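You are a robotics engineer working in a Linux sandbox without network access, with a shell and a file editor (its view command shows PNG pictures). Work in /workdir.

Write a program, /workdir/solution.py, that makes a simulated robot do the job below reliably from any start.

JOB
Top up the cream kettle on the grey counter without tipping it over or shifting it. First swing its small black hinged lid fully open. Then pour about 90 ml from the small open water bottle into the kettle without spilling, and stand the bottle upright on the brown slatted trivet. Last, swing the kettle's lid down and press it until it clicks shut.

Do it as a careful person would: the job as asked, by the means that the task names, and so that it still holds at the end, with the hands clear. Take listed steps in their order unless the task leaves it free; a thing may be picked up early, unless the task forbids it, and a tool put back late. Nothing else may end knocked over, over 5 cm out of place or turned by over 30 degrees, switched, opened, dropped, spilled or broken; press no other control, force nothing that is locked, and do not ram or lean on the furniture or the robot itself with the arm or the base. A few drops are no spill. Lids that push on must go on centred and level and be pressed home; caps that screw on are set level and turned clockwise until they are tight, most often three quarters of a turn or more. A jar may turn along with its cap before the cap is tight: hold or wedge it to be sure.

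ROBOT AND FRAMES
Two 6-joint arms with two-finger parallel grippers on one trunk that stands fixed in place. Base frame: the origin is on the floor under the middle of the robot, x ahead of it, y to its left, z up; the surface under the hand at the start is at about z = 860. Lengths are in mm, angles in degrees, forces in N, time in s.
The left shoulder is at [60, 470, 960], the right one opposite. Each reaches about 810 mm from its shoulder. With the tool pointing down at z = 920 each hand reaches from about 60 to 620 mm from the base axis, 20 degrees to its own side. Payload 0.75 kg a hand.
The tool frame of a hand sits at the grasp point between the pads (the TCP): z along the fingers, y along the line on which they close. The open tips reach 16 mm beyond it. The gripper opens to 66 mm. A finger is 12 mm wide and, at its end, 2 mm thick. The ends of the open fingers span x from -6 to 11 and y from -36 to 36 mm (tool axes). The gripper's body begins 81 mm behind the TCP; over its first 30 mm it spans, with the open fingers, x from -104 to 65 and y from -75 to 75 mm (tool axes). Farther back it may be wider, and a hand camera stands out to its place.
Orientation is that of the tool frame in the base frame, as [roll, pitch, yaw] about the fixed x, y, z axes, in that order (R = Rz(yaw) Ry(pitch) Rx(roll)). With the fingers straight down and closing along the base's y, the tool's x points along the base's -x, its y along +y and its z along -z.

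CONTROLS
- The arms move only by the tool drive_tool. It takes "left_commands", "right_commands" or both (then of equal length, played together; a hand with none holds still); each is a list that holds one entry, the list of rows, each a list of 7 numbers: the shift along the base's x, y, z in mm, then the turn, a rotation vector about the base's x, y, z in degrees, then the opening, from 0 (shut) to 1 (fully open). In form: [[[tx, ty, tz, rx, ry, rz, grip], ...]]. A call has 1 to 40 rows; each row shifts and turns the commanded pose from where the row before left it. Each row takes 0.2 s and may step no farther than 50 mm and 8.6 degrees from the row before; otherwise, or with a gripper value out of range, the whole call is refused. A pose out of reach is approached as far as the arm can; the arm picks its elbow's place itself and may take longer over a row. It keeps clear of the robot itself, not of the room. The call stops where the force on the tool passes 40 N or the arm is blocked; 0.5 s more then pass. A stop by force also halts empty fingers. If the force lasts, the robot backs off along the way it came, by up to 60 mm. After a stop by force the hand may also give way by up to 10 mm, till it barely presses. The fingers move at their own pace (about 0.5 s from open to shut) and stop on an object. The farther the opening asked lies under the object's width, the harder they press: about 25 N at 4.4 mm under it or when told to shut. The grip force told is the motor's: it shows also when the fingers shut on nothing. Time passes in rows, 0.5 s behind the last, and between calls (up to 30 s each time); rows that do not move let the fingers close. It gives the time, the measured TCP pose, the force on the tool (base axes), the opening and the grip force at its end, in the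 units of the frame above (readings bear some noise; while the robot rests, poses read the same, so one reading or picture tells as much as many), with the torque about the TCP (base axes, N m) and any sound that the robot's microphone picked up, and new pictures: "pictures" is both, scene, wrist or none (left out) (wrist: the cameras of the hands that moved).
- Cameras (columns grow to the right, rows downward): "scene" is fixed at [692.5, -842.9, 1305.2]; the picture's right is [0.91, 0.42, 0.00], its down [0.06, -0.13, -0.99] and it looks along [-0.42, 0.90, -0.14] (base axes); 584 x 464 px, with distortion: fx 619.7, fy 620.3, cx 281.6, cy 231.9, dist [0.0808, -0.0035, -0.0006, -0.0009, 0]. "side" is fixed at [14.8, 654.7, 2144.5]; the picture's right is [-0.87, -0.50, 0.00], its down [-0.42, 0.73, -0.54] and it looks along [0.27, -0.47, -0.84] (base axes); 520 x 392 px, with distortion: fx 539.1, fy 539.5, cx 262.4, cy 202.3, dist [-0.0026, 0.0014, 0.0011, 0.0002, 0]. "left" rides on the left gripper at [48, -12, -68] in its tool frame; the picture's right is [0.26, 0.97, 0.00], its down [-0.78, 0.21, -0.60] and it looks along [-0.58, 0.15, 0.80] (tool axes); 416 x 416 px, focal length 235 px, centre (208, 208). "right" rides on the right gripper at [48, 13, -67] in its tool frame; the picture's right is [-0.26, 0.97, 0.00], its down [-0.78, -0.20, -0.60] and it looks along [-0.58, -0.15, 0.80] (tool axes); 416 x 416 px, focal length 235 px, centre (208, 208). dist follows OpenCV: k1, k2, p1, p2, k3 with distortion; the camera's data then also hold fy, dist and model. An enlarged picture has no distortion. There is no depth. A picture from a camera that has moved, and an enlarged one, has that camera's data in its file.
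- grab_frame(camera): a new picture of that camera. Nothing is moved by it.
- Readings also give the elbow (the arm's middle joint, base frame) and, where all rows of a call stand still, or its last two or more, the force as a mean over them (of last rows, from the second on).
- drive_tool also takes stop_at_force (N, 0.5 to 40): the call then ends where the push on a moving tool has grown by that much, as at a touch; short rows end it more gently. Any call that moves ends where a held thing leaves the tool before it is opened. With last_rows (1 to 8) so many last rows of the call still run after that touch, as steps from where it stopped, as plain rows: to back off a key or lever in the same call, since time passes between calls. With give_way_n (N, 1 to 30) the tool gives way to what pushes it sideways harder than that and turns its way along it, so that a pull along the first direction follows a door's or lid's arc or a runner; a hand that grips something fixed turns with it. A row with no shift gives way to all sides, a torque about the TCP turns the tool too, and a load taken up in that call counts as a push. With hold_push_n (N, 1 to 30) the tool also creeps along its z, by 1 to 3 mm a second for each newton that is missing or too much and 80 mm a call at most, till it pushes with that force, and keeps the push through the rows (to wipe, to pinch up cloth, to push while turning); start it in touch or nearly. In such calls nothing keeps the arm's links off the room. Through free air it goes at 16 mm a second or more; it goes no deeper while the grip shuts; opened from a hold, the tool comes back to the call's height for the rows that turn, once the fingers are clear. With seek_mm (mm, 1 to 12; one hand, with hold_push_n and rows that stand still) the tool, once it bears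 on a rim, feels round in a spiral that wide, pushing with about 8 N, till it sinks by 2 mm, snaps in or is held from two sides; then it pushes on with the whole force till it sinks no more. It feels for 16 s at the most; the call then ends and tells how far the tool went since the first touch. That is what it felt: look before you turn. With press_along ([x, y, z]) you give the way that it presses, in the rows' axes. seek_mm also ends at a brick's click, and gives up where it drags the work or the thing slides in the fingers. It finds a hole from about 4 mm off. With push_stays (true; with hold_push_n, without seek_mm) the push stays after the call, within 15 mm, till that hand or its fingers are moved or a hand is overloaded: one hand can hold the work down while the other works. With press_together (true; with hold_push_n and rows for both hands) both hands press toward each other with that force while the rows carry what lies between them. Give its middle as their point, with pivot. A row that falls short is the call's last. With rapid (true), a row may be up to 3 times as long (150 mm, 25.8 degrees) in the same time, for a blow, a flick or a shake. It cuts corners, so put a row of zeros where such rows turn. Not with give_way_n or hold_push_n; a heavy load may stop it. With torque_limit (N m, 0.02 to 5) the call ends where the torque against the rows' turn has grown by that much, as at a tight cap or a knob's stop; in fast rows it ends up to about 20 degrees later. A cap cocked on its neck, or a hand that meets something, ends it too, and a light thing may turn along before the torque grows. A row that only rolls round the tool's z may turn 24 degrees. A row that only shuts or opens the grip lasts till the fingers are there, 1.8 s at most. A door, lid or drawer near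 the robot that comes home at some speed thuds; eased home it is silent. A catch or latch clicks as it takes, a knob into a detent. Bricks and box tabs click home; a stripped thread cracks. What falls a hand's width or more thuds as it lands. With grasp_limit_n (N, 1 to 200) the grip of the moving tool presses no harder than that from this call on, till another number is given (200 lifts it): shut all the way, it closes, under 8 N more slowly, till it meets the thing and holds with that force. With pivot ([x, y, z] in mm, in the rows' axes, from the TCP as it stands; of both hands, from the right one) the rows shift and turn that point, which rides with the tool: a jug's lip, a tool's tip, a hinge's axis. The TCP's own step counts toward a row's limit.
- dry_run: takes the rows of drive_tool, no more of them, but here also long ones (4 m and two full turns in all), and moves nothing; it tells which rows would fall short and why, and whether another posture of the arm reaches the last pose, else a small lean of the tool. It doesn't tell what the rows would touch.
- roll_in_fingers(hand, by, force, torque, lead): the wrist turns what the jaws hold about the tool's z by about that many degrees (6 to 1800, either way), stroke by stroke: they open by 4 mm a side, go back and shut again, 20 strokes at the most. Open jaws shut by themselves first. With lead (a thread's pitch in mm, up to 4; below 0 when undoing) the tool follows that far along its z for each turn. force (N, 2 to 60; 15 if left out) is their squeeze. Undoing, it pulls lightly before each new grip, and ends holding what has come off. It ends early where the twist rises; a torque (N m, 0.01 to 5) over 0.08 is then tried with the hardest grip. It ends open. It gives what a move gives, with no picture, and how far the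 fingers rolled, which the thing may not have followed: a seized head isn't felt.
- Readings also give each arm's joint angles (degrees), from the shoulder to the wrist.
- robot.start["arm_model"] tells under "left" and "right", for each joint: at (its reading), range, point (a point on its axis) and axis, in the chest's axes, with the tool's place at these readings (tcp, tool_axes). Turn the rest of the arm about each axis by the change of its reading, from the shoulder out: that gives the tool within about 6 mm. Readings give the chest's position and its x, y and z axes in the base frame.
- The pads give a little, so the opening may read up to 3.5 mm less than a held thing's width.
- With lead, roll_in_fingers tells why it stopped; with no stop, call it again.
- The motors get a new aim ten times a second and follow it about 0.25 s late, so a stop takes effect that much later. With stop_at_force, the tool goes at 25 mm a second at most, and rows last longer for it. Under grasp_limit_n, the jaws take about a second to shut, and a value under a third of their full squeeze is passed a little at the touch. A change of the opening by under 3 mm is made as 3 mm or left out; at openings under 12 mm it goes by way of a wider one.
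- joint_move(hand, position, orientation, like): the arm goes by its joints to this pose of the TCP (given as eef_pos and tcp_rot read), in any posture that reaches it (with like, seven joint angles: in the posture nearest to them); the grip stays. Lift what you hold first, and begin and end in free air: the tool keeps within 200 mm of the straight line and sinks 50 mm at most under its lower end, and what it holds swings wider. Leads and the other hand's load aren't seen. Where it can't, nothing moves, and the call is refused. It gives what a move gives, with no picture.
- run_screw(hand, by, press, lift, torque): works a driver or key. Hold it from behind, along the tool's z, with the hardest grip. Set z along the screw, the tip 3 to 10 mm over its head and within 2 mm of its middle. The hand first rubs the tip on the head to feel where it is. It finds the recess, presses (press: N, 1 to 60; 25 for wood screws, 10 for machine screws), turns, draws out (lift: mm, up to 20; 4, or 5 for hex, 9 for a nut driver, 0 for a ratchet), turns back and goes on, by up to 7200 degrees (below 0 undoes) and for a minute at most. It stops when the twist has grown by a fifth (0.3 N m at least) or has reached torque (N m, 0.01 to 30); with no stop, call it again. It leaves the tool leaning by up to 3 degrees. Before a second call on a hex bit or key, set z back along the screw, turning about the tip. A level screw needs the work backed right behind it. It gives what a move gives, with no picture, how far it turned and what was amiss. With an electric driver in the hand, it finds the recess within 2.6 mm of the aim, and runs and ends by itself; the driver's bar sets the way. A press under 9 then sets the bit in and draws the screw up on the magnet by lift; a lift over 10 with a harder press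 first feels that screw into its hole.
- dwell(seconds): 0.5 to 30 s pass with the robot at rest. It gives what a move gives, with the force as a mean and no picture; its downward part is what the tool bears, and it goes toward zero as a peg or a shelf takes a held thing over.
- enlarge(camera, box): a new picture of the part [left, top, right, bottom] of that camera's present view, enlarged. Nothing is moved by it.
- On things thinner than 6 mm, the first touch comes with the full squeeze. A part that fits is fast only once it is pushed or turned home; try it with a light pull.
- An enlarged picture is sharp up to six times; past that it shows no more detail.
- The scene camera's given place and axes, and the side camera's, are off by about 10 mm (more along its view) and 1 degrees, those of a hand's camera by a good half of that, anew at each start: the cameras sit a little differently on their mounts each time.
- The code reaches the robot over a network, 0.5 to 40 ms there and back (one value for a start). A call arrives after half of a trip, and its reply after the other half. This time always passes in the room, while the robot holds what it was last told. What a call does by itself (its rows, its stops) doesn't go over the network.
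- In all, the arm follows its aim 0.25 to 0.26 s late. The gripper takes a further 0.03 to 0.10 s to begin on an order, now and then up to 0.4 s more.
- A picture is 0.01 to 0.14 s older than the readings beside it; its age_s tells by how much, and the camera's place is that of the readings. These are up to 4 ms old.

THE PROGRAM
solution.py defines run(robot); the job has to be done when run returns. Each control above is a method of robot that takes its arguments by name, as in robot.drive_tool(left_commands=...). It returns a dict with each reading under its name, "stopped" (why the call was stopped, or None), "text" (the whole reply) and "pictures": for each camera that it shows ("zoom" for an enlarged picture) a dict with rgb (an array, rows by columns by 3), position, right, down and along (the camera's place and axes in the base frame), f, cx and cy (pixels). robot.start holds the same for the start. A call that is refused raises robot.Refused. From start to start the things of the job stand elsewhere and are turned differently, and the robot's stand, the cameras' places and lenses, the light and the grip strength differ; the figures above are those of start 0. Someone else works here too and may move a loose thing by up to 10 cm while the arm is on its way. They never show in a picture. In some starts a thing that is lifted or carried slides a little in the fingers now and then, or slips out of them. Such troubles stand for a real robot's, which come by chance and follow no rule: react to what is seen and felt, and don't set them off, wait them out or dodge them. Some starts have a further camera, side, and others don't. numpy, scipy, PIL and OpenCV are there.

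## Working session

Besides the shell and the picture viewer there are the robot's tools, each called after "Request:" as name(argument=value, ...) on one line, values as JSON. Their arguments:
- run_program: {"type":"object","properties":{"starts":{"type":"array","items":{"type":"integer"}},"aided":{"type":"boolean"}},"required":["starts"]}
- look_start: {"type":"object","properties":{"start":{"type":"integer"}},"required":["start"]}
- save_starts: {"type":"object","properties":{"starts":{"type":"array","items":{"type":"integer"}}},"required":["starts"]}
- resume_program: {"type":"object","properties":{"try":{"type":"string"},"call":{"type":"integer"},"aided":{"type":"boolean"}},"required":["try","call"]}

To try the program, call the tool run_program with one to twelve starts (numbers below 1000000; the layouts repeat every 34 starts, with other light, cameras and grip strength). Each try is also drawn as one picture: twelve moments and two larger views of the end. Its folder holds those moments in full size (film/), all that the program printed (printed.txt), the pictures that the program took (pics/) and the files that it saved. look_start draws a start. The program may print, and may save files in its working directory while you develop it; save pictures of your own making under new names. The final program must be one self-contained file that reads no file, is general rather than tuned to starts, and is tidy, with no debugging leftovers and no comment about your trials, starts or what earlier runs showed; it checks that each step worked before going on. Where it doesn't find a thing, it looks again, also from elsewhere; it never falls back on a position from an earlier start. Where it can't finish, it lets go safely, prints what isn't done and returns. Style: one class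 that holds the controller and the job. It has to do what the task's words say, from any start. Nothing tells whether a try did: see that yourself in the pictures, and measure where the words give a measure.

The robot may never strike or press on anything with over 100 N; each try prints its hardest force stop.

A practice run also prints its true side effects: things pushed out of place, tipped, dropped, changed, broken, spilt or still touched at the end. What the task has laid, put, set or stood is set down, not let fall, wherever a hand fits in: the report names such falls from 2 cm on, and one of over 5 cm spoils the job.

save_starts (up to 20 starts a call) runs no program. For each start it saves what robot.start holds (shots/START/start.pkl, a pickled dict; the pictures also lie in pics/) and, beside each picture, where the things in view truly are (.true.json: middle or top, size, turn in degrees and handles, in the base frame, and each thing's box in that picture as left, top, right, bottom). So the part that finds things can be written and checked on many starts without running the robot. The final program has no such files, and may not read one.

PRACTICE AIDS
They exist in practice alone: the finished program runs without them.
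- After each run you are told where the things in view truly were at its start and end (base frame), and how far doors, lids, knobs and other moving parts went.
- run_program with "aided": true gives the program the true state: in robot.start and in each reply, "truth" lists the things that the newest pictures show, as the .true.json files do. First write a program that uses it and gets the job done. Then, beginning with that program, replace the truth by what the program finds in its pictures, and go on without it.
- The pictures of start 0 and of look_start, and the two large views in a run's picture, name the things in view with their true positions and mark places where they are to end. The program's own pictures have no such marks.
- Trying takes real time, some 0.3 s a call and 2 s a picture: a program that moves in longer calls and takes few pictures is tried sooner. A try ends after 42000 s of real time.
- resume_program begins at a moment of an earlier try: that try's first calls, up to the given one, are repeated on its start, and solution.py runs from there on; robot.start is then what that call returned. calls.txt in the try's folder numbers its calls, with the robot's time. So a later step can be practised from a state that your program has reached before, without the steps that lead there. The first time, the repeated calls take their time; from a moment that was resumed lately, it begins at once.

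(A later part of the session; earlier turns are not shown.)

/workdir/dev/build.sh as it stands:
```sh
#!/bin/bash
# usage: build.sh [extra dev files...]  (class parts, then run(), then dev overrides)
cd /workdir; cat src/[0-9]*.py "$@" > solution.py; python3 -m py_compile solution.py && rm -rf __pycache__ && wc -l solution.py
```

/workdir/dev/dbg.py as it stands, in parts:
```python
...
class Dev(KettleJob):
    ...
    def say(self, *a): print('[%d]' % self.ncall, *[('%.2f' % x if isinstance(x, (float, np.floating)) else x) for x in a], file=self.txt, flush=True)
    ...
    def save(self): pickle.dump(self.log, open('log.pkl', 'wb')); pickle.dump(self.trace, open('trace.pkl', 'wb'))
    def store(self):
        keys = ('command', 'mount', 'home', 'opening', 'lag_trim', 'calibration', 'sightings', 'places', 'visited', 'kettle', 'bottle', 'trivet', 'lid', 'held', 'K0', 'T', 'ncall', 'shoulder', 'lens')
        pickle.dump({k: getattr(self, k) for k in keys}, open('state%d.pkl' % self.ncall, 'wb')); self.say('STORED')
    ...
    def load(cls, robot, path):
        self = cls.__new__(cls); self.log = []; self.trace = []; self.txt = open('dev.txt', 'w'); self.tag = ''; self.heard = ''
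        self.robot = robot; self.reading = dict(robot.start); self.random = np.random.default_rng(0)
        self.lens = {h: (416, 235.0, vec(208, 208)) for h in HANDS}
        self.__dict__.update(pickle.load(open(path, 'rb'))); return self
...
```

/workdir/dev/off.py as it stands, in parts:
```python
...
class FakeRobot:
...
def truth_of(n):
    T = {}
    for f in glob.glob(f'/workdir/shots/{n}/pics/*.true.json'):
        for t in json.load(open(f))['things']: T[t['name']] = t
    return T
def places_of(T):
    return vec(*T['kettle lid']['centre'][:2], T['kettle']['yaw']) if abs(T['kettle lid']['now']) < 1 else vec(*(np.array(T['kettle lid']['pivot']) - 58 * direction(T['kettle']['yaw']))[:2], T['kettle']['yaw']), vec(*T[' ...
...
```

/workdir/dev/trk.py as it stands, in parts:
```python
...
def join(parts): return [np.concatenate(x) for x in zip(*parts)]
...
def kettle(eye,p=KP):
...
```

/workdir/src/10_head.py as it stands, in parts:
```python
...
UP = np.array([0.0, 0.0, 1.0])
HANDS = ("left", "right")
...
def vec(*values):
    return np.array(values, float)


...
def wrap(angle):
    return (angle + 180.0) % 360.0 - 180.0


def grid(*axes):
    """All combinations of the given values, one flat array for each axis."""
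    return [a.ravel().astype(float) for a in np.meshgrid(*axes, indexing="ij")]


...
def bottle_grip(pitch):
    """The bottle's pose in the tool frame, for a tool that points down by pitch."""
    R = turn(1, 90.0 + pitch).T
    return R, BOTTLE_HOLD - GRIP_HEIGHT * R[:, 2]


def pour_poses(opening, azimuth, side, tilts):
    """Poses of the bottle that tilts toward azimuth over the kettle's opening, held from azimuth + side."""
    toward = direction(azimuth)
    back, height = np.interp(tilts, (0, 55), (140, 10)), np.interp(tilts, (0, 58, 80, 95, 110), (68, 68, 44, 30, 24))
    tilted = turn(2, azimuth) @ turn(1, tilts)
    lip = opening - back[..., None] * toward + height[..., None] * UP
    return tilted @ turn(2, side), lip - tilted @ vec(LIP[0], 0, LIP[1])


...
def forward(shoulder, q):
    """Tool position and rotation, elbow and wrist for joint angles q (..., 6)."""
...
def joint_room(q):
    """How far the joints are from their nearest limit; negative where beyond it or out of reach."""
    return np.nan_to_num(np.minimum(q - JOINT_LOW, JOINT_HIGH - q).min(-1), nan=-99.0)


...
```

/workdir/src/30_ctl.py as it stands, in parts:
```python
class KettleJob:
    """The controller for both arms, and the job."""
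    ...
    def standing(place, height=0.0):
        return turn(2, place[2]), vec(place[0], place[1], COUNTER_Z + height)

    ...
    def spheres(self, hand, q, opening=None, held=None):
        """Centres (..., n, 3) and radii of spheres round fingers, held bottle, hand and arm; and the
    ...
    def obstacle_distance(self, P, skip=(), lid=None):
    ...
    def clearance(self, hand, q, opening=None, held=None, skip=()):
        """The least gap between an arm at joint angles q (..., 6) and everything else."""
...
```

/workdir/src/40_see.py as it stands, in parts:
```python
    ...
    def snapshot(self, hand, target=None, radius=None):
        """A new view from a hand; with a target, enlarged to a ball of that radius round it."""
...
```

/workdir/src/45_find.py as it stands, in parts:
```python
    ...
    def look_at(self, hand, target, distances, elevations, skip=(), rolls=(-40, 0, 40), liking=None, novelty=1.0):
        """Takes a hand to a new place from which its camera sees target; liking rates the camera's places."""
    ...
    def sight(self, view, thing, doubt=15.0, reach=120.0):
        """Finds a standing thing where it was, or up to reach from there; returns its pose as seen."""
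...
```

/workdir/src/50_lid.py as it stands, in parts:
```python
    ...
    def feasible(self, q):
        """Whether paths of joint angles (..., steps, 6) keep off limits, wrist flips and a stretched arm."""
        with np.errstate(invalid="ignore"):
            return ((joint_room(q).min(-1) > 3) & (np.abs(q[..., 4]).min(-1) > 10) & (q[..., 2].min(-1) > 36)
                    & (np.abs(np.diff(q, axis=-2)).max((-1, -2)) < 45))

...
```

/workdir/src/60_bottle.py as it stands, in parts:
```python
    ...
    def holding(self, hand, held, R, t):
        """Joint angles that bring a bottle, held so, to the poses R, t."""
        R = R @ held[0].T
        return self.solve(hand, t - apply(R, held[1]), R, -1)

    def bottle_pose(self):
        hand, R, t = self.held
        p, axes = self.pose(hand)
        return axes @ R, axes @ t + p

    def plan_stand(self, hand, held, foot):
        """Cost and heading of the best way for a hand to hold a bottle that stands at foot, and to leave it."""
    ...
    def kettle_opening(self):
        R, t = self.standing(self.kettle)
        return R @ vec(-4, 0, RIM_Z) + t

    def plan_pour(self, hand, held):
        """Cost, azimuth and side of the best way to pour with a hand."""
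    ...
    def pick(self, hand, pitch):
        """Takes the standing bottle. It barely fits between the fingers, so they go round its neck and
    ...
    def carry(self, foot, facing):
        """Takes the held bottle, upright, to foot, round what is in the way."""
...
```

```bash
cd /workdir; cat src/20_shapes.py; cat /tmp/tab.py; python3 /tmp/tab.py
```

```text
# ---------------------------------------------------------------- outline models
# Each model takes the camera's place in the thing's frame and returns outline points, their
# outward normals, the kind of each edge and whether it can be seen from there.

def ring(radius, z, angle):
    return np.stack(np.broadcast_arrays(radius * np.cos(angle), radius * np.sin(angle), z), -1)


def crease(P, tangent, outward, eye, kind, seen=True):
    N = unit(np.cross(tangent, P - eye))
    return P, N * np.where(dot(N, outward) < 0, -1, 1)[:, None], np.full(len(P), kind), np.ones(len(P), bool) & seen


def hoop(radius, z, slope, eye, kind, upward, angles, facing=0.1):
    """The near side of a level circle on a turned surface whose radius grows by slope with height."""
    P = ring(radius, z, angles)
    seen = dot(unit(ring(1, -slope, angles)), unit(eye - P)) > facing
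    return crease(P, ring(1, 0, angles + np.pi / 2), upward * ring(slope, 1, angles), eye, kind, seen)


def flanks(radius, z, slope, eye, kind):
    """Both side contours of a turned surface."""
    cosine = (radius + slope * (eye[2] - z)) / max(math.hypot(eye[0], eye[1]), 1e-6)
    half = np.arccos(np.clip(cosine, -1, 1))
    angles = math.atan2(eye[1], eye[0]) + np.r_[half, -half]
    radius, z, slope, cosine = (np.tile(a, 2) for a in np.broadcast_arrays(radius, z, slope, cosine))
    return ring(radius, z, angles), unit(ring(1, -slope, angles)), np.full(len(z), kind), np.abs(cosine) < 0.95


def around(count):
    return np.arange(count) * 2 * np.pi / count


def joined(parts):
    return [np.concatenate(column) for column in zip(*parts)]


def finger_outline(eye, opening=FULL_OPENING):
    parts, y = [], opening / 2
    for side in (1, -1):
        k, m, n = np.linspace(2, 45, 18), np.linspace(2, 36, 18), np.linspace(-1, 6.3, 8)
        lines = ((np.c_[-2.27 - 0.339 * k, side * (y + 0.088 * k), 16.66 - k], vec(-1, 0, 0)),
                 (np.c_[7.56 + 0.211 * m, side * (y + 2.12 + 0.407 * m), 16.66 - m], vec(1, side, 0)),
                 (np.c_[n, side * y + 0 * n, 16.66 + 0 * n], UP))
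        parts += [crease(P, np.gradient(P, axis=0), outward, eye, DARK) for P, outward in lines]
    return joined(parts)


def kettle_radius(z):
    s = (z - 14.6) / 179.7
    return 79.0 - 19.2 * s + 4.0 * s * (1 - s)


def handle_curve():
    def corner(a, b, c, count):
        s = np.linspace(0, 1, count, endpoint=False)[:, None]
        return (1 - s) ** 2 * a + 2 * s * (1 - s) * b + s ** 2 * c
    a, b, c, d = vec(66, 0, 175.8), vec(121.6, 0, 180.9), vec(129.2, 0, 47.9), vec(82, 0, 47.3)
    b0, b1, c0, c1 = b - 35.7 * unit(b - a), b + 35.7 * unit(c - b), c - 28.6 * unit(c - b), c + 28.6 * unit(d - c)
    return np.vstack([np.linspace(a, b0, 4, endpoint=False), corner(b0, b, b1, 9),
                      np.linspace(b1, c0, 9, endpoint=False), corner(c0, c, c1, 8), np.linspace(c1, d, 3)])


def knob_outline(eye):
    across = unit(np.cross(eye - KNOB, UP + vec(1e-6, 0, 0)))
    angles = around(16)[:, None]
    N = np.cos(angles) * across + np.sin(angles) * np.cross(across, unit(eye - KNOB))
    size = vec(11.7, 11.7, 4.0)
    P = KNOB + size * unit(size * N)
    behind = P + (P - eye) * ((P[:, 2] - 201) / np.maximum(eye[2] - P[:, 2], 1))[:, None]
    return P, N, np.full(16, DARK), (np.hypot(behind[:, 0], behind[:, 1]) > 64) & (N[:, 2] > -0.6)


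def lid_outline(eye, angle):
    """The lid's edge and its knob, at this angle (kettle frame)."""
    R, t = lid_pose(angle)
    eye = R.T @ (eye - t)
    angles = np.radians(np.linspace(-137, 137, 70 if np.linalg.norm(eye - KNOB) < 200 else 46))
    P, outward = ring(58.5, 199.3, angles), ring(1, 0, angles)
    view = unit(eye - P)
    seen = (np.abs(view[:, 2]) > 0.3) & ((dot(view, outward) < 0.25 * view[:, 2]) | ((angle > 20) & (P[:, 0] < 35)))
    parts = [crease(P, ring(1, 0, angles + np.pi / 2), outward, eye, DARK, seen & (P[:, 0] < 55))]
    P = np.linspace((-44.5, -32, 200), (-44.5, 32, 200), 10)
    parts.append(crease(P, vec(0, 1, 0), vec(-1, 0, 0), eye, DARK, np.abs(unit(eye - P)[:, 2]) > 0.5))
    P, N, kind, seen = joined(parts + [knob_outline(eye)] * bool(unit(eye - KNOB)[2] > -0.2))
    return P @ R.T + t, N @ R.T, kind, seen


def kettle_fittings(eye):
    """The outlines of the handle and of the water gauge."""
    C = handle_curve()
    across = np.cross(unit(np.gradient(C, axis=0)), unit(C - eye))
    parts = [(C + 11.1 * N, N, np.full(len(C), DARK), np.linalg.norm(across, axis=1) > 0.5)
             for N in (unit(across), -unit(across))]
    z, gauge = np.linspace(28, 136, 12), math.radians(-101.7)
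    for side, end in ((1, 142.2), (-1, 21.6)):
        angles = gauge + side * 12.4 / kettle_radius(z)
        P = ring(kettle_radius(z), z, angles)
        parts.append(crease(P, np.gradient(P, axis=0), side * ring(1, 0, angles + np.pi / 2), eye, DARK,
                            dot(unit(ring(1, 0.1, angles)), unit(eye - P)) > 0.3))
        parts.append(hoop(kettle_radius(end), end, -0.1, eye, DARK, side,
                          gauge + vec(-8, 0, 8) / kettle_radius(end), 0.3))
    return parts


def kettle_outline(eye, lid=0.0, fittings=True):
    """lid is the lid's angle, or None to leave the lid out."""
    z = np.linspace(24, 164, 24)
    parts = [flanks(kettle_radius(z), z, kettle_radius(z + 0.5) - kettle_radius(z - 0.5), eye, LIGHT),
             hoop(79.0, 14.6, -0.08, eye, LIGHT, -1, around(60), 0.05),
             hoop(78.3, 0.6, 0.0, eye, DARK, -1, around(60), 0.05),
             hoop(59.8, 194.3, -0.1, eye, LIGHT, 1, np.radians(np.linspace(-125, 125, 44)) if fittings else around(60), 0.05)]
    parts += kettle_fittings(eye) if fittings else []
    parts += [] if lid is None else [lid_outline(eye, lid)]
    P, N, kind, seen = joined(parts)
    sight = P[:, None] + unit(eye - P)[:, None] * np.linspace(8, 260, 22)[:, None]
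    inside = (np.abs(sight[..., 2] - 100) < 100) & (np.hypot(sight[..., 0], sight[..., 1]) < 76.5 - 0.1 * sight[..., 2])
    if fittings:
        inside |= (np.linalg.norm(sight - (-58, 0, 178), axis=-1) < 24) & (P[:, 2:] < 170)
    if lid is not None:
        inside |= (lid_distance(sight, lid, knob=False) < 1) & (P[:, 2:] < RIM_Z)
    return P, N, kind, seen & ~inside.any(1)


def bottle_outline(eye):
    z = np.linspace(130, 154, 8)
    radius = partial(np.interp, xp=BOTTLE_Z, fp=BOTTLE_R)
    parts = [hoop(31.4, 116.8, 0, eye, ORANGE, -1, around(48)), hoop(31.0, 126.9, 0, eye, ORANGE, 1, around(48)),
             hoop(24.9, 155.4, -0.4, eye, ORANGE, -1, around(36)), hoop(23.2, 159.4, -0.4, eye, ORANGE, 1, around(36)),
             flanks(31.4, np.linspace(118, 125.5, 6), 0.0, eye, ORANGE),
             flanks(radius(z), z, (radius(z + 2) - radius(z - 2)) / 4, eye, DARK),
             hoop(29.0, -0.3, 0, eye, LINE, -1, around(36), 0.25)]
    angles = around(24)
    C = ring(15.4, 191.9, angles)
    across = np.cross(ring(1, 0, angles + np.pi / 2), unit(C - eye))
    N = unit(across) * np.where(dot(across, ring(1, 0, angles)) < 0, -1, 1)[:, None]
    parts.append((C + 1.3 * N, N, np.full(24, ORANGE), np.linalg.norm(across, axis=1) > 0.2))
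    return joined(parts)


def trivet_pattern(yaw, pixel):
    """The trivet from above, its frame and slats as ones; rows go along x."""
    steps = np.arange(-120, 120.1, 1.0)
    x, y, _ = np.abs((np.c_[tuple(grid(steps, steps, [0]))] @ turn(2, yaw)).T)
    edge = solid_distance(x - 62, y - 52) - 24
    pattern = (edge < 0) & ((edge > -6) | (np.abs(y % 34 - 17) < 8))
    size = int(240 / pixel) + 1
    return cv2.resize(pattern.reshape(len(steps), -1).astype(np.float32), (size, size), interpolation=cv2.INTER_AREA)


# ---------------------------------------------------------------- pictures
# A view is a dict: a picture with its lens data, feature images, the camera's pose and a mask of the fingers.

def feature_images(rgb):
    smooth = cv2.GaussianBlur(np.asarray(rgb, np.float32), (0, 0), 0.7)
    grey = smooth.mean(2)
    return [grey, -grey, 1.3 * (smooth[..., 0] - smooth[..., 2]), 2.5 * (cv2.GaussianBlur(grey, (0, 0), 2.0) - grey)]


def sample(image, uv):
    flat = (np.reshape(uv, (-1, 2)) - 0.5).astype(np.float32)
    padded = np.pad(flat, ((0, -len(flat) % 1024), (0, 0))).reshape(-1, 1024, 2)
    values = cv2.remap(image, padded, None, cv2.INTER_LINEAR, borderMode=cv2.BORDER_REPLICATE)
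    return values.reshape((-1,) + image.shape[2:])[:len(flat)].reshape(np.shape(uv)[:-1] + image.shape[2:])


def pixels(view, X):
    """Pixel positions of points given in the camera's frame."""
    return X[..., :2] / np.maximum(X[..., 2:], 1.0) * view["f"] + view["centre"]


def to_camera(view, P):
    return (P - view["eye"]) @ view["axes"]


def in_picture(view, uv):
    """Whether these pixels lie in the picture and are not covered by the fingers."""
    height, width = view["free"].shape
    return ((uv > 3) & (uv < (width - 3, height - 3))).all(-1) & (sample(view["free"], uv) > 0.5)


def outline_in_view(view, model, R, t):
    """The visible outline of a model at pose R, t in the camera's frame: points, pixels, normals, kinds."""
    P, N, kind, seen = model(-R.T @ t)
    X = P @ R.T + t
    uv = pixels(view, X)
    seen = seen & (X[:, 2] > 15) & in_picture(view, uv)
    return X[seen], uv[seen], unit((N @ R.T)[seen, :2]), kind[seen]


def edge_strength(images, uv, normal, kind, width):
    """Contrast across edges at uv (points by trials by 2), positive where it is of the expected kind."""
    strength = np.zeros(uv.shape[:2], np.float32)
    for k in np.unique(kind):
        at, step = uv[kind == k], width * normal[kind == k, None]
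        strength[kind == k] = (sample(images[k], at) if k == LINE else
                               sample(images[k], at - step) - sample(images[k], at + step))
    return strength


def outline_scores(view, model, R, t, shifts, width):
    """How well an outline lies on edges of about this width (pixels), for each shift in the camera's frame."""
    X, _, normal, kind = outline_in_view(view, model, R, t)
    if len(X) < 20:
        return np.zeros(len(shifts))
    width = round(max(width, 1.0))
    if width not in view["blurred"]:
        view["blurred"][width] = [cv2.GaussianBlur(image, (0, 0), 0.6 * width) for image in view["images"]]
    uv = pixels(view, X[:, None] + shifts)
    strength = edge_strength(view["blurred"][width], uv, normal, kind, width) * in_picture(view, uv)
    return np.tanh(strength / 25).sum(0) / math.sqrt(len(X))


def fit_outline(view, model, R, t, reaches, middle, slack=(4.0, 30.0)):
    """Fits a model's pose in the camera's frame to the edges within each of the reaches (pixels) in turn.

    slack is how far the first pose may be off (degrees, mm). The result holds the pose, its
    information matrix (turn about middle in radians, then shift) and the share of edges that match.
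    """
    first_R, first_middle = R, R @ middle + t
    prior = np.diag(np.repeat([math.radians(slack[0]), slack[1]], 3) ** -2.0)
    for reach in reaches:
        X, uv, normal, kind = outline_in_view(view, model, R, t)
        if len(X) < 20:
            return None
        offsets = np.arange(-reach - 0.5, reach + 0.6, 0.5)
        strength = edge_strength(view["images"], uv[:, None] + offsets[:, None] * normal[:, None], normal, kind, 1.0)
        inner = strength[:, 1:-1]
        peaks = (inner >= strength[:, :-2]) & (inner > strength[:, 2:]) & (inner > 3)
        merit = peaks * np.sqrt(np.abs(inner)) * np.exp(-0.5 * (offsets[1:-1] / reach) ** 2)
        best, rows = merit.argmax(1) + 1, np.arange(len(X))
        before, peak, after = (strength[rows, best + k] for k in (-1, 0, 1))
        trust = peaks.any(1) * np.clip(peak / 15, 0, 1)
        gap = offsets[best] + np.clip(0.25 * (before - after) / np.minimum(before - 2 * peak + after, -1e-6), -1, 1)
        centre = R @ middle + t
        pull = view["f"] / X[:, 2:] * np.c_[normal, -dot(normal, X[:, :2] / X[:, 2:])]
        J = np.c_[np.cross(X - centre, pull), pull]
        drift = np.r_[np.radians(to_rotvec(R @ first_R.T)), centre - first_middle]
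        step, scale = np.zeros(6), max(0.5, reach / 4)
        for _ in range(5):
            weight = trust / (1 + ((gap - J @ step) / scale) ** 2) ** 2 / (2 * scale) ** 2
            information = J.T @ (J * weight[:, None])
            step = np.linalg.solve(information + prior, J.T @ (weight * gap) - prior @ drift)
        R = from_rotvec(np.degrees(step[:3])) @ R
        t = centre + step[3:] - R @ middle
    matched = trust * (np.abs(gap - J @ step) < 2.2 * scale)
    return {"R": R, "t": t, "middle": middle, "information": information,
            "quality": float(matched.mean()), "support": float(matched.sum())}


def lid_in_view(view, R, t):
    """The score and angle of the lid's best match, for a kettle at pose R, t in the camera's frame."""
    results = []
    for angle in np.r_[np.arange(-1.5, 5, 0.25), np.arange(76, 87, 1.0)]:
        X, uv, normal, kind = outline_in_view(view, partial(lid_outline, angle=angle), R, t)
        strength = edge_strength(view["images"], uv[:, None], normal, kind, 1.5) if len(X) else np.zeros(1)
        results.append((np.tanh(strength / 25).sum() / max(len(X), 12), angle))
    return max(results)
import json,glob,pickle,sys
import numpy as np
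L=np.array([60,470]);R=np.array([60,-470])
for s in sorted(int(x.split('/')[1]) for x in glob.glob('shots/*')):
    T={}
    for f in glob.glob(f'shots/{s}/pics/*.true.json'):
        for t in json.load(open(f))['things']:
            T[t['name']]=t
    st=pickle.load(open(f'shots/{s}/start.pkl','rb'))
    g=lambda n,k:T.get(n,{}).get(k)
    k=np.array(g('kettle lid','centre')[:2]);b=np.array(g('small water bottle','centre')[:2]);t=np.array(g('metal trivet','centre')[:2])
    d=lambda p:'%4d/%4d'%(np.linalg.norm(p-L),np.linalg.norm(p-R))
    print('%2d'%s,'K',k.astype(int),int(g('kettle','yaw')),d(k),'| B',b.astype(int),d(b),'| T',t.astype(int),d(t),'| kb %d bt %d'%(np.linalg.norm(k-b),np.linalg.norm(b-t)),'side' in st['pictures'],[int(x) for x in (g('paper cup','centre') or [0,0])[:2]])
 0 K [423 -88] 46  665/ 526 | B [582 151]  611/ 811 | T [405 226]  422/ 776 | kb 287 bt 192 True [360, 650]
 1 K [ 514 -155] -151  772/ 552 | B [512  84]  594/ 714 | T [333 167]  407/ 693 | kb 239 bt 197 True [410, 450]
 2 K [ 600 -307] 103  946/ 564 | B [660 134]  687/ 851 | T [388 228]  407/ 771 | kb 445 bt 287 True [460, 500]
 3 K [ 620 -317] 178  965/ 580 | B [ 530 -128]  760/ 581 | T [418 187]  456/ 748 | kb 209 bt 334 True [460, 450]
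 4 K [ 540 -237] 154  854/ 533 | B [602   7]  712/ 722 | T [444  15]  595/ 618 | kb 251 bt 158 True [410, 450]
 5 K [ 532 -242] 6  854/ 524 | B [475  46]  593/ 662 | T [334 282]  332/ 800 | kb 293 bt 274 True [410, 500]
 6 K [ 522 -128] -83  755/ 574 | B [364  55]  514/ 606 | T [399 270]  393/ 813 | kb 241 bt 217 True [360, 500]
 7 K [ 361 -162] 96  700/ 430 | B [569 112]  622/ 773 | T [353  87]  482/ 629 | kb 344 bt 217 True [360, 500]
 8 K [479  -9] 73  636/ 622 | B [502 226]  504/ 824 | T [350 419]  294/ 935 | kb 236 bt 245 True [410, 700]
 9 K [ 451 -226] -62  798/ 460 | B [531  -2]  666/ 663 | T [384 282]  374/ 818 | kb 237 bt 319 True [410, 500]
10 K [ 497 -134] 101  745/ 551 | B [564  88]  632/ 751 | T [328 162]  408/ 686 | kb 231 bt 247 True [410, 500]
11 K [ 485 -219] 17  809/ 493 | B [464  23]  602/ 637 | T [336 199]  386/ 723 | kb 242 bt 217 True [410, 600]
12 K [489 -36] -167  663/ 610 | B [540 410]  483/1002 | T [318 401]  267/ 908 | kb 448 bt 222 True [410, 800]
13 K [ 395 -136] -156  692/ 473 | B [459  32]  592/ 641 | T [399 201]  432/ 751 | kb 179 bt 179 True [360, 550]
14 K [445 -89] -152  678/ 541 | B [637 281]  607/ 947 | T [453 368]  406/ 925 | kb 416 bt 203 True [460, 650]
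15 K [470 -47] -77  659/ 589 | B [530 201]  541/ 819 | T [286 223]  334/ 728 | kb 255 bt 244 True [360, 550]
16 K [568 -98] -179  762/ 629 | B [594 140]  627/ 810 | T [392 122]  480/ 678 | kb 239 bt 202 True [460, 500]
17 K [463 -16] -15  631/ 607 | B [362 193]  409/ 728 | T [440 414]  384/ 962 | kb 232 bt 234 True [410, 700]
18 K [562 -55] 90  726/ 651 | B [421  60]  546/ 641 | T [405 265]  401/ 811 | kb 181 bt 205 True [410, 550]
19 K [ 389 -144] 159  696/ 463 | B [582   8]  697/ 707 | T [427 262]  421/ 818 | kb 245 bt 297 True [410, 500]
20 K [ 602 -180] 18  846/ 614 | B [625   3]  733/ 736 | T [544 217]  546/ 840 | kb 184 bt 228 True [510, 500]
21 K [ 596 -302] -170  939/ 561 | B [444 -29]  629/ 584 | T [380 147]  454/ 695 | kb 312 bt 187 True [460, 450]
22 K [435 -45] -89  637/ 566 | B [364 156]  437/ 695 | T [308 282]  311/ 791 | kb 213 bt 137 True [360, 650]
23 K [504   7] -157  641/ 651 | B [303 177]  380/ 691 | T [332 434]  274/ 944 | kb 263 bt 258 True [360, 650]
24 K [414 -56] -79  634/ 544 | B [533 347]  488/ 944 | T [322 457]  262/ 963 | kb 420 bt 237 True [410, 700]
25 K [ 570 -239] 83  873/ 559 | B [390 -43]  609/ 539 | T [477 123]  542/ 724 | kb 266 bt 187 True [410, 450]
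26 K [506 -46] -129  682/ 615 | B [569 129]  612/ 786 | T [357 280]  352/ 806 | kb 185 bt 260 True [360, 550]
27 K [ 626 -188] 163  867/ 632 | B [636 136]  665/ 836 | T [433 257]  429/ 817 | kb 324 bt 236 True [460, 500]
28 K [482  -5] -101  635/ 627 | B [506 326]  468/ 912 | T [341 450]  281/ 961 | kb 331 bt 206 True [360, 750]
29 K [ 635 -216] 101  895/ 628 | B [437  -5]  606/ 598 | T [403 193]  440/ 746 | kb 289 bt 200 True [460, 450]
30 K [ 542 -264] -4  878/ 524 | B [524  69]  613/ 711 | T [467 252]  461/ 828 | kb 333 bt 191 True [460, 550]
31 K [ 373 -196] 129  735/ 415 | B [475  46]  593/ 662 | T [371 292]  358/ 823 | kb 262 bt 267 True [360, 550]
32 K [412 -35] 41  615/ 559 | B [472 334]  433/ 903 | T [285 334]  262/ 834 | kb 373 bt 187 True [360, 750]
33 K [526 -44] 71  693/ 631 | B [609 326]  567/ 966 | T [354 349]  317/ 870 | kb 379 bt 256 True [410, 700]
34 K [423 -88] 46  665/ 526 | B [582 151]  611/ 811 | T [405 226]  422/ 776 | kb 287 bt 192 True [360, 650]
35 K [ 514 -155] -151  772/ 552 | B [512  84]  594/ 714 | T [333 167]  407/ 693 | kb 239 bt 197 True [410, 450]
36 K [ 600 -307] 103  946/ 564 | B [660 134]  687/ 851 | T [388 228]  407/ 771 | kb 445 bt 287 True [460, 500]
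37 K [ 620 -317] 178  965/ 580 | B [ 530 -128]  760/ 581 | T [418 187]  456/ 748 | kb 209 bt 334 True [460, 450]
```

```bash
cd /workdir; cat > /tmp/p6.py <<'E'
exec(open('/workdir/dev/off.py').read()); import time
for n in (1,2,3,4,16,18,21,25,26,27,29):
    d=KettleJob(FakeRobot(n)); d.kettle,d.bottle,d.trivet=places_of(truth_of(n)); d.lid=82; s='%2d'%n
    for hand in HANDS:
      s+=' '+hand
      for pitch in (-5,5,15):
        held=bottle_grip(pitch)
        azimuth, side = grid(d.kettle[2] + np.arange(-130, 131, 10), (-120, -105, -90, -75, -60, 60, 75, 90, 105, 120))
        tilts = vec(0, 15, 30, 45, 58, 70, 80, 90, 102)
        q = d.holding(hand, held, *pour_poses(d.kettle_opening(), azimuth[:, None], side[:, None], tilts))
        with np.errstate(invalid='ignore'):
            a=joint_room(q).min(-1)>3; b=np.abs(q[...,4]).min(-1)>10; c=q[...,2].min(-1)>36; e=np.abs(np.diff(q,axis=-2)).max((-1,-2))<45
        gap=d.clearance(hand,q,66,held,skip=('bottle','arm')).min(1)
        s+=' | r%d j%d w%d s%d f%d g%d all%d'%(np.isfinite(q).all((1,2)).sum(),a.sum(),(a&b).sum(),(a&b&c).sum(),(a&b&c&e).sum(),(gap>8).sum(),(a&b&c&e&(gap>8)).sum())
    print(s)
E
python3 /tmp/p6.py
```

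```text
 1 left | r18 j6 w4 s4 f4 g7 all0 | r14 j4 w3 s3 f3 g1 all0 | r6 j1 w1 s0 f0 g0 all0 right | r89 j72 w70 s70 f70 g6 all6 | r93 j75 w72 s69 f69 g0 all0 | r95 j70 w67 s63 f63 g0 all0
 2 left | r0 j0 w0 s0 f0 g0 all0 | r0 j0 w0 s0 f0 g0 all0 | r0 j0 w0 s0 f0 g0 all0 right | r115 j43 w41 s40 f40 g0 all0 | r112 j42 w41 s41 f41 g0 all0 | r107 j41 w40 s39 f39 g0 all0
 3 left | r0 j0 w0 s0 f0 g0 all0 | r0 j0 w0 s0 f0 g0 all0 | r0 j0 w0 s0 f0 g0 all0 right | r83 j63 w61 s60 f60 g2 all2 | r85 j63 w60 s60 f60 g0 all0 | r86 j59 w56 s56 f54 g0 all0
 4 left | r0 j0 w0 s0 f0 g0 all0 | r0 j0 w0 s0 f0 g0 all0 | r0 j0 w0 s0 f0 g0 all0 right | r113 j63 w61 s61 f61 g0 all0 | r115 j65 w62 s59 f59 g0 all0 | r112 j63 w61 s58 f58 g0 all0
16 left | r20 j6 w5 s5 f5 g4 all0 | r19 j6 w4 s4 f4 g0 all0 | r8 j3 w3 s2 f2 g0 all0 right | r69 j46 w45 s45 f45 g4 all3 | r73 j44 w42 s42 f42 g0 all0 | r72 j43 w37 s37 f34 g0 all0
18 left | r39 j20 w18 s16 f16 g7 all2 | r35 j17 w14 s14 f14 g0 all0 | r27 j13 w10 s9 f8 g0 all0 right | r100 j44 w42 s42 f42 g24 all2 | r95 j42 w40 s40 f40 g13 all0 | r84 j37 w34 s34 f31 g6 all0
21 left | r0 j0 w0 s0 f0 g0 all0 | r0 j0 w0 s0 f0 g0 all0 | r0 j0 w0 s0 f0 g0 all0 right | r87 j71 w68 s66 f66 g5 all5 | r89 j70 w66 s66 f66 g0 all0 | r91 j68 w64 s62 f62 g0 all0
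25 left | r0 j0 w0 s0 f0 g0 all0 | r0 j0 w0 s0 f0 g0 all0 | r0 j0 w0 s0 f0 g0 all0 right | r131 j52 w50 s49 f49 g6 all0 | r126 j51 w50 s50 f49 g2 all0 | r119 j49 w47 s46 f45 g3 all0
26 left | r74 j31 w30 s29 f29 g11 all1 | r66 j27 w27 s25 f25 g1 all0 | r57 j23 w18 s18 f17 g0 all0 right | r74 j59 w57 s56 f56 g9 all9 | r77 j56 w53 s53 f53 g0 all0 | r79 j56 w51 s48 f45 g0 all0
27 left | r0 j0 w0 s0 f0 g0 all0 | r0 j0 w0 s0 f0 g0 all0 | r0 j0 w0 s0 f0 g0 all0 right | r73 j42 w41 s41 f41 g0 all0 | r72 j41 w39 s38 f38 g0 all0 | r69 j40 w33 s32 f28 g0 all0
29 left | r0 j0 w0 s0 f0 g0 all0 | r0 j0 w0 s0 f0 g0 all0 | r0 j0 w0 s0 f0 g0 all0 right | r95 j39 w38 s37 f37 g4 all0 | r90 j36 w35 s35 f35 g0 all0 | r81 j33 w31 s31 f29 g0 all0
```

```bash
cd /workdir; cat > /tmp/p6.py <<'E'
exec(open('/workdir/dev/off.py').read()); import time
for n in (2,4,27):
    d=KettleJob(FakeRobot(n)); d.kettle,d.bottle,d.trivet=places_of(truth_of(n)); d.lid=82; hand='right'
    held=bottle_grip(5)
    azimuth, side = grid(d.kettle[2] + np.arange(-180, 180, 20), (-120, -105, -90, -75, -60, 60, 75, 90, 105, 120))
    tilts = vec(0, 15, 30, 45, 58, 70, 80, 90, 102)
    q = d.holding(hand, held, *pour_poses(d.kettle_opening(), azimuth[:, None], side[:, None], tilts))
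    ok=d.feasible(q)
    print('layout',n)
    for i in np.flatnonzero(ok):
        if abs(side[i]) not in (90,120): continue
        c,r,b=d.spheres(hand,q[i],66,held); g=d.obstacle_distance(c,('bottle',))-r; k=np.unravel_index(g.argmin(),g.shape)
        p,R=forward(d.shoulder[hand],q[i,k[0]])[:2]
        print(int(wrap(azimuth[i]-d.kettle[2])),int(side[i]),'gap %.0f tilt %d'%(g.min(),tilts[k[0]]),((c[k]-p)@R).round(),r[k[1]],((c[k]-d.standing(d.kettle)[1])@d.standing(d.kettle)[0]).round(), 'tot %.0f'%d.clearance(hand,q[i],66,held,skip=('bottle','arm')).min())
E
python3 /tmp/p6.py
```

```text
layout 2
-180 90 gap -41 tilt 30 [ 4.  0. -7.] 32.0 [131.   0. 172.] tot -41
-180 120 gap -41 tilt 30 [ 4. -0. -7.] 32.0 [131.   0. 172.] tot -41
-160 90 gap -33 tilt 58 [-56.  -0. -12.] 26.0 [ 53.  21. 245.] tot -33
-160 120 gap -33 tilt 58 [-56.  -0. -12.] 26.0 [ 53.  21. 245.] tot -33
-140 90 gap -34 tilt 58 [-39.  -0. -11.] 31.2 [ 54.  48. 236.] tot -34
-140 120 gap -34 tilt 58 [-39.  -0. -11.] 31.2 [ 54.  48. 236.] tot -34
-40 -120 gap -79 tilt 0 [76.  0. -1.] 32.0 [-120.   97.   78.] tot -79
-40 -90 gap -79 tilt 0 [76. -0. -1.] 32.0 [-120.   97.   78.] tot -79
-20 -120 gap -79 tilt 0 [76. -0. -1.] 32.0 [-146.   52.   78.] tot -79
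-20 -90 gap -79 tilt 0 [76.  0. -1.] 32.0 [-146.   52.   78.] tot -79
0 -120 gap -79 tilt 0 [76. -0. -1.] 32.0 [-155.   -0.   78.] tot -79
0 -90 gap -79 tilt 0 [76.  0. -1.] 32.0 [-155.    0.   78.] tot -79
20 -120 gap -79 tilt 0 [76.  0. -1.] 32.0 [-146.  -52.   78.] tot -79
20 -90 gap -79 tilt 0 [76. -0. -1.] 32.0 [-146.  -52.   78.] tot -79
40 -120 gap -61 tilt 15 [76.  0. -1.] 32.0 [-129. -105.   87.] tot -61
40 -90 gap -61 tilt 15 [76.  0. -1.] 32.0 [-129. -105.   87.] tot -61
140 90 gap -34 tilt 58 [-39.  -0. -11.] 31.2 [ 54. -48. 236.] tot -34
140 120 gap -34 tilt 58 [-39.  -0. -11.] 31.2 [ 54. -48. 236.] tot -34
160 90 gap -33 tilt 58 [-56.  -0. -12.] 26.0 [ 53. -21. 245.] tot -33
160 120 gap -33 tilt 58 [-56.  -0. -12.] 26.0 [ 53. -21. 245.] tot -33
layout 4
-180 90 gap -41 tilt 30 [ 4.  0. -7.] 32.0 [131.   0. 172.] tot -41
-180 120 gap -41 tilt 30 [ 4.  0. -7.] 32.0 [131.  -0. 172.] tot -41
-160 90 gap -33 tilt 58 [-56.  -0. -12.] 26.0 [ 53.  21. 245.] tot -33
-80 -120 gap -49 tilt 30 [76.  0. -1.] 32.0 [-34. 169. 108.] tot -49
-80 -90 gap -49 tilt 30 [76.  0. -1.] 32.0 [-34. 169. 108.] tot -49
-60 -120 gap -54 tilt 15 [76.  0. -1.] 32.0 [-86. 141.  87.] tot -54
-60 -90 gap -54 tilt 15 [76.  0. -1.] 32.0 [-86. 141.  87.] tot -54
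-40 -120 gap -48 tilt 30 [76. -0. -1.] 32.0 [-135.  110.  108.] tot -48
-40 -90 gap -48 tilt 30 [76.  0. -1.] 32.0 [-135.  110.  108.] tot -48
-20 -120 gap -25 tilt 45 [-13.  60. -97.] 19.0 [-22.  56. 141.] tot -25
-20 -90 gap -31 tilt 0 [ 52. -10. -78.] 15.0 [-130.  126.  109.] tot -31
0 -120 gap -25 tilt 45 [  -0.    0. -200.] 38.0 [-43. 166. 138.] tot -25
0 -90 gap -17 tilt 90 [76. -0. -1.] 32.0 [-200.   -0.  242.] tot -17
20 -120 gap -36 tilt 90 [76.  0. -1.] 32.0 [-188.  -67.  242.] tot -36
100 90 gap -11 tilt 58 [ -85.    0. -122.] 40.0 [106.  -9. 266.] tot -11
100 120 gap -43 tilt 90 [ -85.    0. -122.] 40.0 [ 91.  -8. 188.] tot -43
120 90 gap -23 tilt 58 [-13. -60. -97.] 19.0 [102.  -7. 175.] tot -23
120 120 gap -44 tilt 58 [  -0.    0. -130.] 38.0 [121.  -5. 169.] tot -44
140 90 gap -34 tilt 58 [-39.  -0. -11.] 31.2 [ 54. -48. 236.] tot -34
140 120 gap -34 tilt 58 [-39.  -0. -11.] 31.2 [ 54. -48. 236.] tot -34
160 90 gap -33 tilt 58 [-56.  -0. -12.] 26.0 [ 53. -21. 245.] tot -33
160 120 gap -33 tilt 58 [-56.  -0. -12.] 26.0 [ 53. -21. 245.] tot -33
layout 27
-180 120 gap -41 tilt 30 [ 4. -0. -7.] 32.0 [131.  -0. 172.] tot -41
-80 -120 gap -29 tilt 45 [-13.  60. -97.] 19.0 [ 35.  44. 141.] tot -29
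-80 -90 gap -12 tilt 30 [76.  0. -1.] 32.0 [-34. 169. 108.] tot -12
-60 -120 gap -28 tilt 45 [-13.  60. -97.] 19.0 [ 18.  55. 141.] tot -28
-60 -90 gap -12 tilt 102 [ -85.    0. -122.] 40.0 [ 78.  73. 237.] tot -12
-40 -120 gap -34 tilt 90 [76.  0. -1.] 32.0 [-154.  126.  242.] tot -34
-40 -90 gap -34 tilt 90 [76.  0. -1.] 32.0 [-154.  126.  242.] tot -34
-20 -120 gap -83 tilt 90 [76.  0. -1.] 32.0 [-188.   67.  242.] tot -83
-20 -90 gap -83 tilt 90 [76. -0. -1.] 32.0 [-188.   67.  242.] tot -83
120 90 gap -23 tilt 58 [-13. -60. -97.] 19.0 [102.  -7. 175.] tot -23
120 120 gap -44 tilt 58 [  -0.    0. -130.] 38.0 [121.  -5. 169.] tot -44
140 90 gap -34 tilt 58 [-39.  -0. -11.] 31.2 [ 54. -48. 236.] tot -34
140 120 gap -34 tilt 58 [-39.  -0. -11.] 31.2 [ 54. -48. 236.] tot -34
160 90 gap -33 tilt 58 [-56.  -0. -12.] 26.0 [ 53. -21. 245.] tot -33
160 120 gap -33 tilt 58 [-56.  -0. -12.] 26.0 [ 53. -21. 245.] tot -33
```

```bash
cd /workdir; python3 - <<'E'
import re
p='src/10_head.py'; s=open(p).read()
s=s.replace("np.interp(tilts, (0, 55), (140, 10)), np.interp(tilts, (0, 58, 80, 95, 110), (68, 68, 44, 30, 24))",
 "np.interp(tilts, (0, 65), (150, 10)), np.interp(tilts, (0, 30, 60, 80, 95, 110), (160, 135, 80, 46, 32, 26))")
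open(p,'w').write(s)
p='src/60_bottle.py'; s=open(p).read()
s=s.replace("(-120, -105, -90, -75, -60, 60, 75, 90, 105, 120))","np.r_[-100:-20:10, 30:101:10])")
open(p,'w').write(s)
E
cat > /tmp/p5.py <<'E'
exec(open('/workdir/dev/off.py').read()); import time
for n in range(34):
    d=KettleJob(FakeRobot(n)); d.kettle,d.bottle,d.trivet=places_of(truth_of(n)); d.lid=82; s='%2d'%n; t0=time.time()
    for h in HANDS:
        s+=' | '+h[0]
        for g in map(bottle_grip,(0,10,20)):
            po=d.plan_pour(h,g)
            c=(d.plan_stand(h,g,d.standing(d.bottle)[1])[0],po[0],d.plan_stand(h,g,d.standing(d.trivet,8)[1])[0])
            s+=' '+'/'.join('-' if x>999 else '%d'%x for x in c)
            if po[1] is not None and h=='right': s+='(%d,%d)'%(wrap(po[1]-d.kettle[2]),po[2])
    print(s)
print(time.time()-t0)
E
python3 /tmp/p5.py
```

```text
 0 | l 15/3/12 2/28/4 5/-/4 | r -/6/-(-70,90) -/9/-(-60,90) -/-/-(-130,90)
 1 | l 15/29/12 2/-/5 5/-/4 | r 25/23/9(-80,-90) 21/-/12(-130,-100) 30/-/22(-130,-100)
 2 | l 15/-/12 12/-/5 19/-/4 | r -/13/-(-10,-90) -/14/-(10,-90) -/-/-(-130,100)
 3 | l 56/-/11 53/-/3 -/-/4 | r 15/21/37(-80,-90) 3/-/39(-130,-100) 5/-/54(-130,-100)
 4 | l 22/-/7 20/-/0 29/-/5 | r 35/12/8(-20,-90) 33/18/2(-20,-90) 40/-/6(-90,-100)
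 5 | l 15/-/21 2/-/9 5/-/7 | r 15/5/-(-50,90) 6/8/-(-40,90) 10/28/-(-80,80)
 6 | l 15/25/12 2/-/5 4/-/5 | r 15/4/-(30,90) 2/18/-(20,90) 5/-/-(-130,-90)
 7 | l 15/36/9 3/-/0 6/-/4 | r -/4/-(30,-90) -/6/-(40,-90) -/14/-(60,-80)
 8 | l 15/5/- 2/35/- 4/-/18 | r -/4/-(50,-90) -/10/-(40,-90) -/-/-(-100,100)
 9 | l 15/60/13 6/-/6 12/-/6 | r 20/1/-(20,90) 15/6/-(10,90) 19/13/-(-10,80)
10 | l 15/-/12 4/-/5 6/-/4 | r -/5/7(30,-90) -/7/10(40,-90) -/27/20(40,-80)
11 | l 15/-/13 2/-/5 5/-/5 | r 15/5/20(-60,90) 5/10/23(-40,90) 6/28/35(-90,80)
12 | l 18/8/- 4/42/- 4/-/- | r -/23/-(-80,-90) -/-/-(-110,-100) -/-/-(-110,-100)
13 | l 15/5/11 2/45/4 5/-/4 | r 39/8/41(-30,-100) 38/41/42(-20,-90) 42/-/-(-120,-100)
14 | l 15/3/12 2/40/5 5/-/4 | r -/22/-(-80,-90) -/-/-(-130,-100) -/-/-(-120,-100)
15 | l 15/4/21 2/14/8 4/-/7 | r -/4/22(30,90) -/23/25(20,90) -/-/37(-130,-90)
16 | l 15/-/10 4/-/0 6/-/4 | r -/23/7(-80,-90) -/-/8(-110,-100) -/-/17(-100,-100)
17 | l 20/3/13 7/16/5 4/-/5 | r 29/5/-(-30,90) 27/10/-(0,90) 36/-/-(-50,90)
18 | l 15/-/12 2/-/5 4/-/4 | r 15/4/-(30,-90) 5/18/-(10,-90) 6/-/-(-130,100)
19 | l 18/33/12 15/-/4 23/-/4 | r 64/3/-(-30,-90) 68/8/-(-10,-90) -/27/-(10,-80)
20 | l 32/-/7 30/-/0 39/-/4 | r 54/5/-(-70,90) 54/14/-(-50,90) 65/-/-(-100,90)
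21 | l 15/-/11 4/-/3 6/-/4 | r 15/23/9(-80,-90) 2/-/13(-130,-100) 5/-/23(-130,-100)
22 | l 19/4/- 6/18/17 3/-/11 | r 19/7/-(30,100) 15/38/-(20,90) 22/-/-(-110,-100)
23 | l 21/2/- 8/25/- 6/-/- | r 16/21/-(-80,-90) 13/-/-(-110,-100) 20/-/-(-110,-100)
24 | l 17/5/- 2/10/- 4/-/- | r -/5/-(20,90) -/20/-(20,90) -/-/-(-120,-100)
25 | l 15/-/7 2/-/0 5/-/4 | r 15/14/20(20,-90) 2/15/24(0,-90) 4/-/35(-130,100)
26 | l 15/5/17 2/49/6 5/-/6 | r -/23/-(80,90) -/-/-(-130,-100) -/-/-(-130,-100)
27 | l 15/-/11 6/-/4 12/-/4 | r -/25/-(-80,-90) -/-/-(-100,-100) -/-/-(-90,-100)
28 | l 18/4/- 4/14/- 4/-/- | r -/22/-(80,90) -/-/-(-120,-90) -/-/-(-130,-100)
29 | l 15/-/11 2/-/4 5/-/4 | r 15/13/36(0,-90) 2/21/38(-10,-90) 5/-/53(-130,100)
30 | l 15/-/11 2/-/2 5/-/4 | r 22/4/-(-50,90) 20/6/-(-60,90) 28/28/-(-80,80)
31 | l 15/79/16 2/-/6 5/-/6 | r 53/5/-(-30,-90) 63/6/-(20,-80) -/12/-(20,-80)
32 | l 19/2/- 6/13/- 3/-/- | r -/5/-(-70,90) -/12/-(-50,90) -/-/-(-120,100)
33 | l 15/22/30 2/-/13 4/-/9 | r -/4/-(50,-90) -/14/-(60,-90) -/-/-(-110,100)
0.05260777473449707
```

```bash
cd /workdir; cat > dev/x5.py <<'E'
def run(robot):
    d = Dev.load(robot, '/workdir/runs/017_start90/state106.pkl')
    try:
        t = d.standing(d.bottle, 90)[1]
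        for el in (5, 18, 35):
            if d.look_at('right', t, (260, 330, 400), (el,), ('bottle',), novelty=0.2):
                d.tag = 'stand%d' % el; d.sight(d.snapshot('right', t + 15 * UP, 125), 'bottle')
        d.say(d.pick('left', 0)); d.tag = 'own'; d.snapshot('left'); d.say(d.T['small water bottle'], d.bottle_pose())
        c, az, side = d.plan_pour('left', d.held[1:]); d.say(c, az, side)
        R, t = pour_poses(d.kettle_opening(), az, side, np.array([0.0]))
        d.carry(t[0], az + side)
        for el in (5, 18):
            if d.look_at('right', t[0] + 70 * UP, (260, 330, 400), (el,), novelty=0.2):
                d.tag = 'held%d' % el; d.snapshot('right', t[0] + 104 * UP, 125); d.say(d.T['small water bottle'], d.bottle_pose())
        d.store()
    except Exception: d.say(traceback.format_exc()[-700:])
    finally: d.save()
E
dev/build.sh dev/dbg.py dev/x5.py
```

```text
1588 solution.py
```

Request:
resume_program(try="017_start90", call=106, aided=true)

```text
start 90: the program ran to its end; ended at 181 s after 32 calls; force stops 0; side effects: none; picture: runs/018_start90/film.png
truly, at the start (base frame, mm): kettle lid middle [435.0, -45.0, 1059.0], turned to -0.0 degrees (shut 0.0, open 82.0); small water bottle middle [364.0, 156.0, 964.0], turned 170.0 degrees; kettle middle [435.0, -73.0, 958.0], turned -89.0 degrees; metal trivet middle [308.0, 282.0, 864.0], turned 178.0 degrees; paper cup middle [360.0, 650.0, 890.0], turned 0.0 degrees; coffee cup middle [526.0, -510.0, 888.0], turned -110.0 degrees; coffee pot middle [489.0, -672.0, 918.0], turned -110.0 degrees; bottle cap middle [500.0, 785.0, 1159.0], turned -10.0 degrees; plastic beaker middle [500.0, 785.0, 1145.0], turned 5.0 degrees; bottle cap middle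 [550.0, 380.0, 867.0], turned 0.0 degrees; right hot plate heat dial middle [603.0, -565.0, 903.0], turned to 210.0 degrees (shut 210.0, open 0.0); tall water bottle middle [500.0, 785.0, 1006.0], turned -10.0 degrees; left hot plate heat dial middle [603.0, -335.0, 903.0], turned to 210.0 degrees (shut 210.0, open 0.0)
truly, at the end (base frame, mm): kettle lid middle [434.0, -93.0, 1116.0], turned to 81.9 degrees (shut 0.0, open 82.0); small water bottle middle [364.0, 156.0, 964.0], turned 171.0 degrees; kettle middle [433.0, -71.0, 958.0], turned -88.0 degrees; metal trivet middle [308.0, 282.0, 864.0], turned 178.0 degrees; bottle cap middle [550.0, 380.0, 867.0], turned 0.0 degrees; coffee cup middle [526.0, -510.0, 888.0], turned -110.0 degrees; coffee pot middle [489.0, -672.0, 918.0], turned -110.0 degrees; kettle switch middle [338.0, -99.0, 882.0], turned to 0.0 degrees (shut 0.0, open 14.0); right hot plate heat dial middle [603.0, -565.0, 903.0], turned to 210.0 degrees (shut 210.0, open 0.0); left hot plate heat dial middle [603.0, -335.0, 903.0], turned to 210.0 degrees (shut 210.0, open 0.0); standing mirror middle [746.0, 273.0, 1084.0], turned -92.0 degrees; wide glazed door handle middle [395.0, -868.0, 994.0], turned to -0.0 degrees (shut 0.0, open 35.0); paper cup middle [360.0, 650.0, 890.0], turned 0.0 degrees
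truly, parts that move: kettle lid turns from 0 (shut) to 82 (open) degrees: -0 at the start, -0 to 82 on the way, 81.9 at the end; right hot plate heat dial turns from 210 (shut) to 0 (open) degrees: 210 at the start, 210 to 210 on the way, 210 at the end; left hot plate heat dial turns from 210 (shut) to 0 (open) degrees: 210 at the start, 210 to 210 on the way, 210 at the end; kettle switch turns from 0 (shut) to 14 (open) degrees: -0 at the start, -0 to -0 on the way, 0 at the end; near wall cupboard door turns from 0 (shut) to 100 (open) degrees: 0 at the start, 0 to 0 on the way, 0 at the end; wide glazed door handle turns from 0 (shut) to 35 (open) degrees: -0 at the start, -0 to -0 on the way, -0 at the end
```

```bash
cd /workdir; cat runs/018_start90/dev.txt | cut -c1-420; cat dev/mont.py
```

```text
[109]  rec r b q0.64/86 mis 31 pre [-0.  4.  5.] err [-2.8  1.4  0. ] 
[111]  rec r b q0.75/105 mis 24 pre [-8.  4. -4.] err [-3.2  1.5  0. ] 
[113]  rec r b q0.67/92 mis 12 pre [ 7. -3.  1.] err [-2.6  1.6  0. ] 
[121]  rec l b q0.63/69 mis 3 pre [ 3. -1.  1.] err [-2.  1.  0.] 
[124]  rec l b q0.57/56 mis 1 pre [ 0. -0.  1.] err [-1.8  0.8  0. ] 
[124] close_in [ 0.  -0.4  0.5]
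[137] pick False 
[137] False
[138] Traceback (most recent call last):
  File "solution.py", line 1579, in run
    d.say(d.pick('left', 0)); d.tag = 'own'; d.snapshot('left'); d.say(d.T['small water bottle'], d.bottle_pose())
                                                                                                  ~~~~~~~~~~~~~^^
  File "solution.py", line 1378, in bottle_pose
    hand, R, t = self.held
    ^^^^^^^^^^
TypeError: cannot unpack non-iterable NoneType object

import sys,cv2,numpy as np
def mont(files,out,cols=4,w=480):
    ims=[]
    for f in files:
        im=cv2.imread(f) if isinstance(f,str) else f
        if im is None: im=np.zeros((100,100,3),np.uint8)
        h=int(im.shape[0]*w/im.shape[1]); im=cv2.resize(im,(w,h),interpolation=cv2.INTER_AREA if w<im.shape[1] else cv2.INTER_CUBIC)
        if isinstance(f,str): cv2.putText(im,f[-34:],(3,12),0,0.4,(0,255,255),1)
        ims.append(im)
    H=max(i.shape[0] for i in ims)
    ims=[np.pad(i,((0,H-i.shape[0]),(0,0),(0,0))) for i in ims]
    while len(ims)%cols: ims.append(np.zeros_like(ims[0]))
    cv2.imwrite(out,np.vstack([np.hstack(ims[i:i+cols]) for i in range(0,len(ims),cols)]))
if __name__=='__main__':
    mont(sys.argv[4:],sys.argv[1],int(sys.argv[2]),int(sys.argv[3]))
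```

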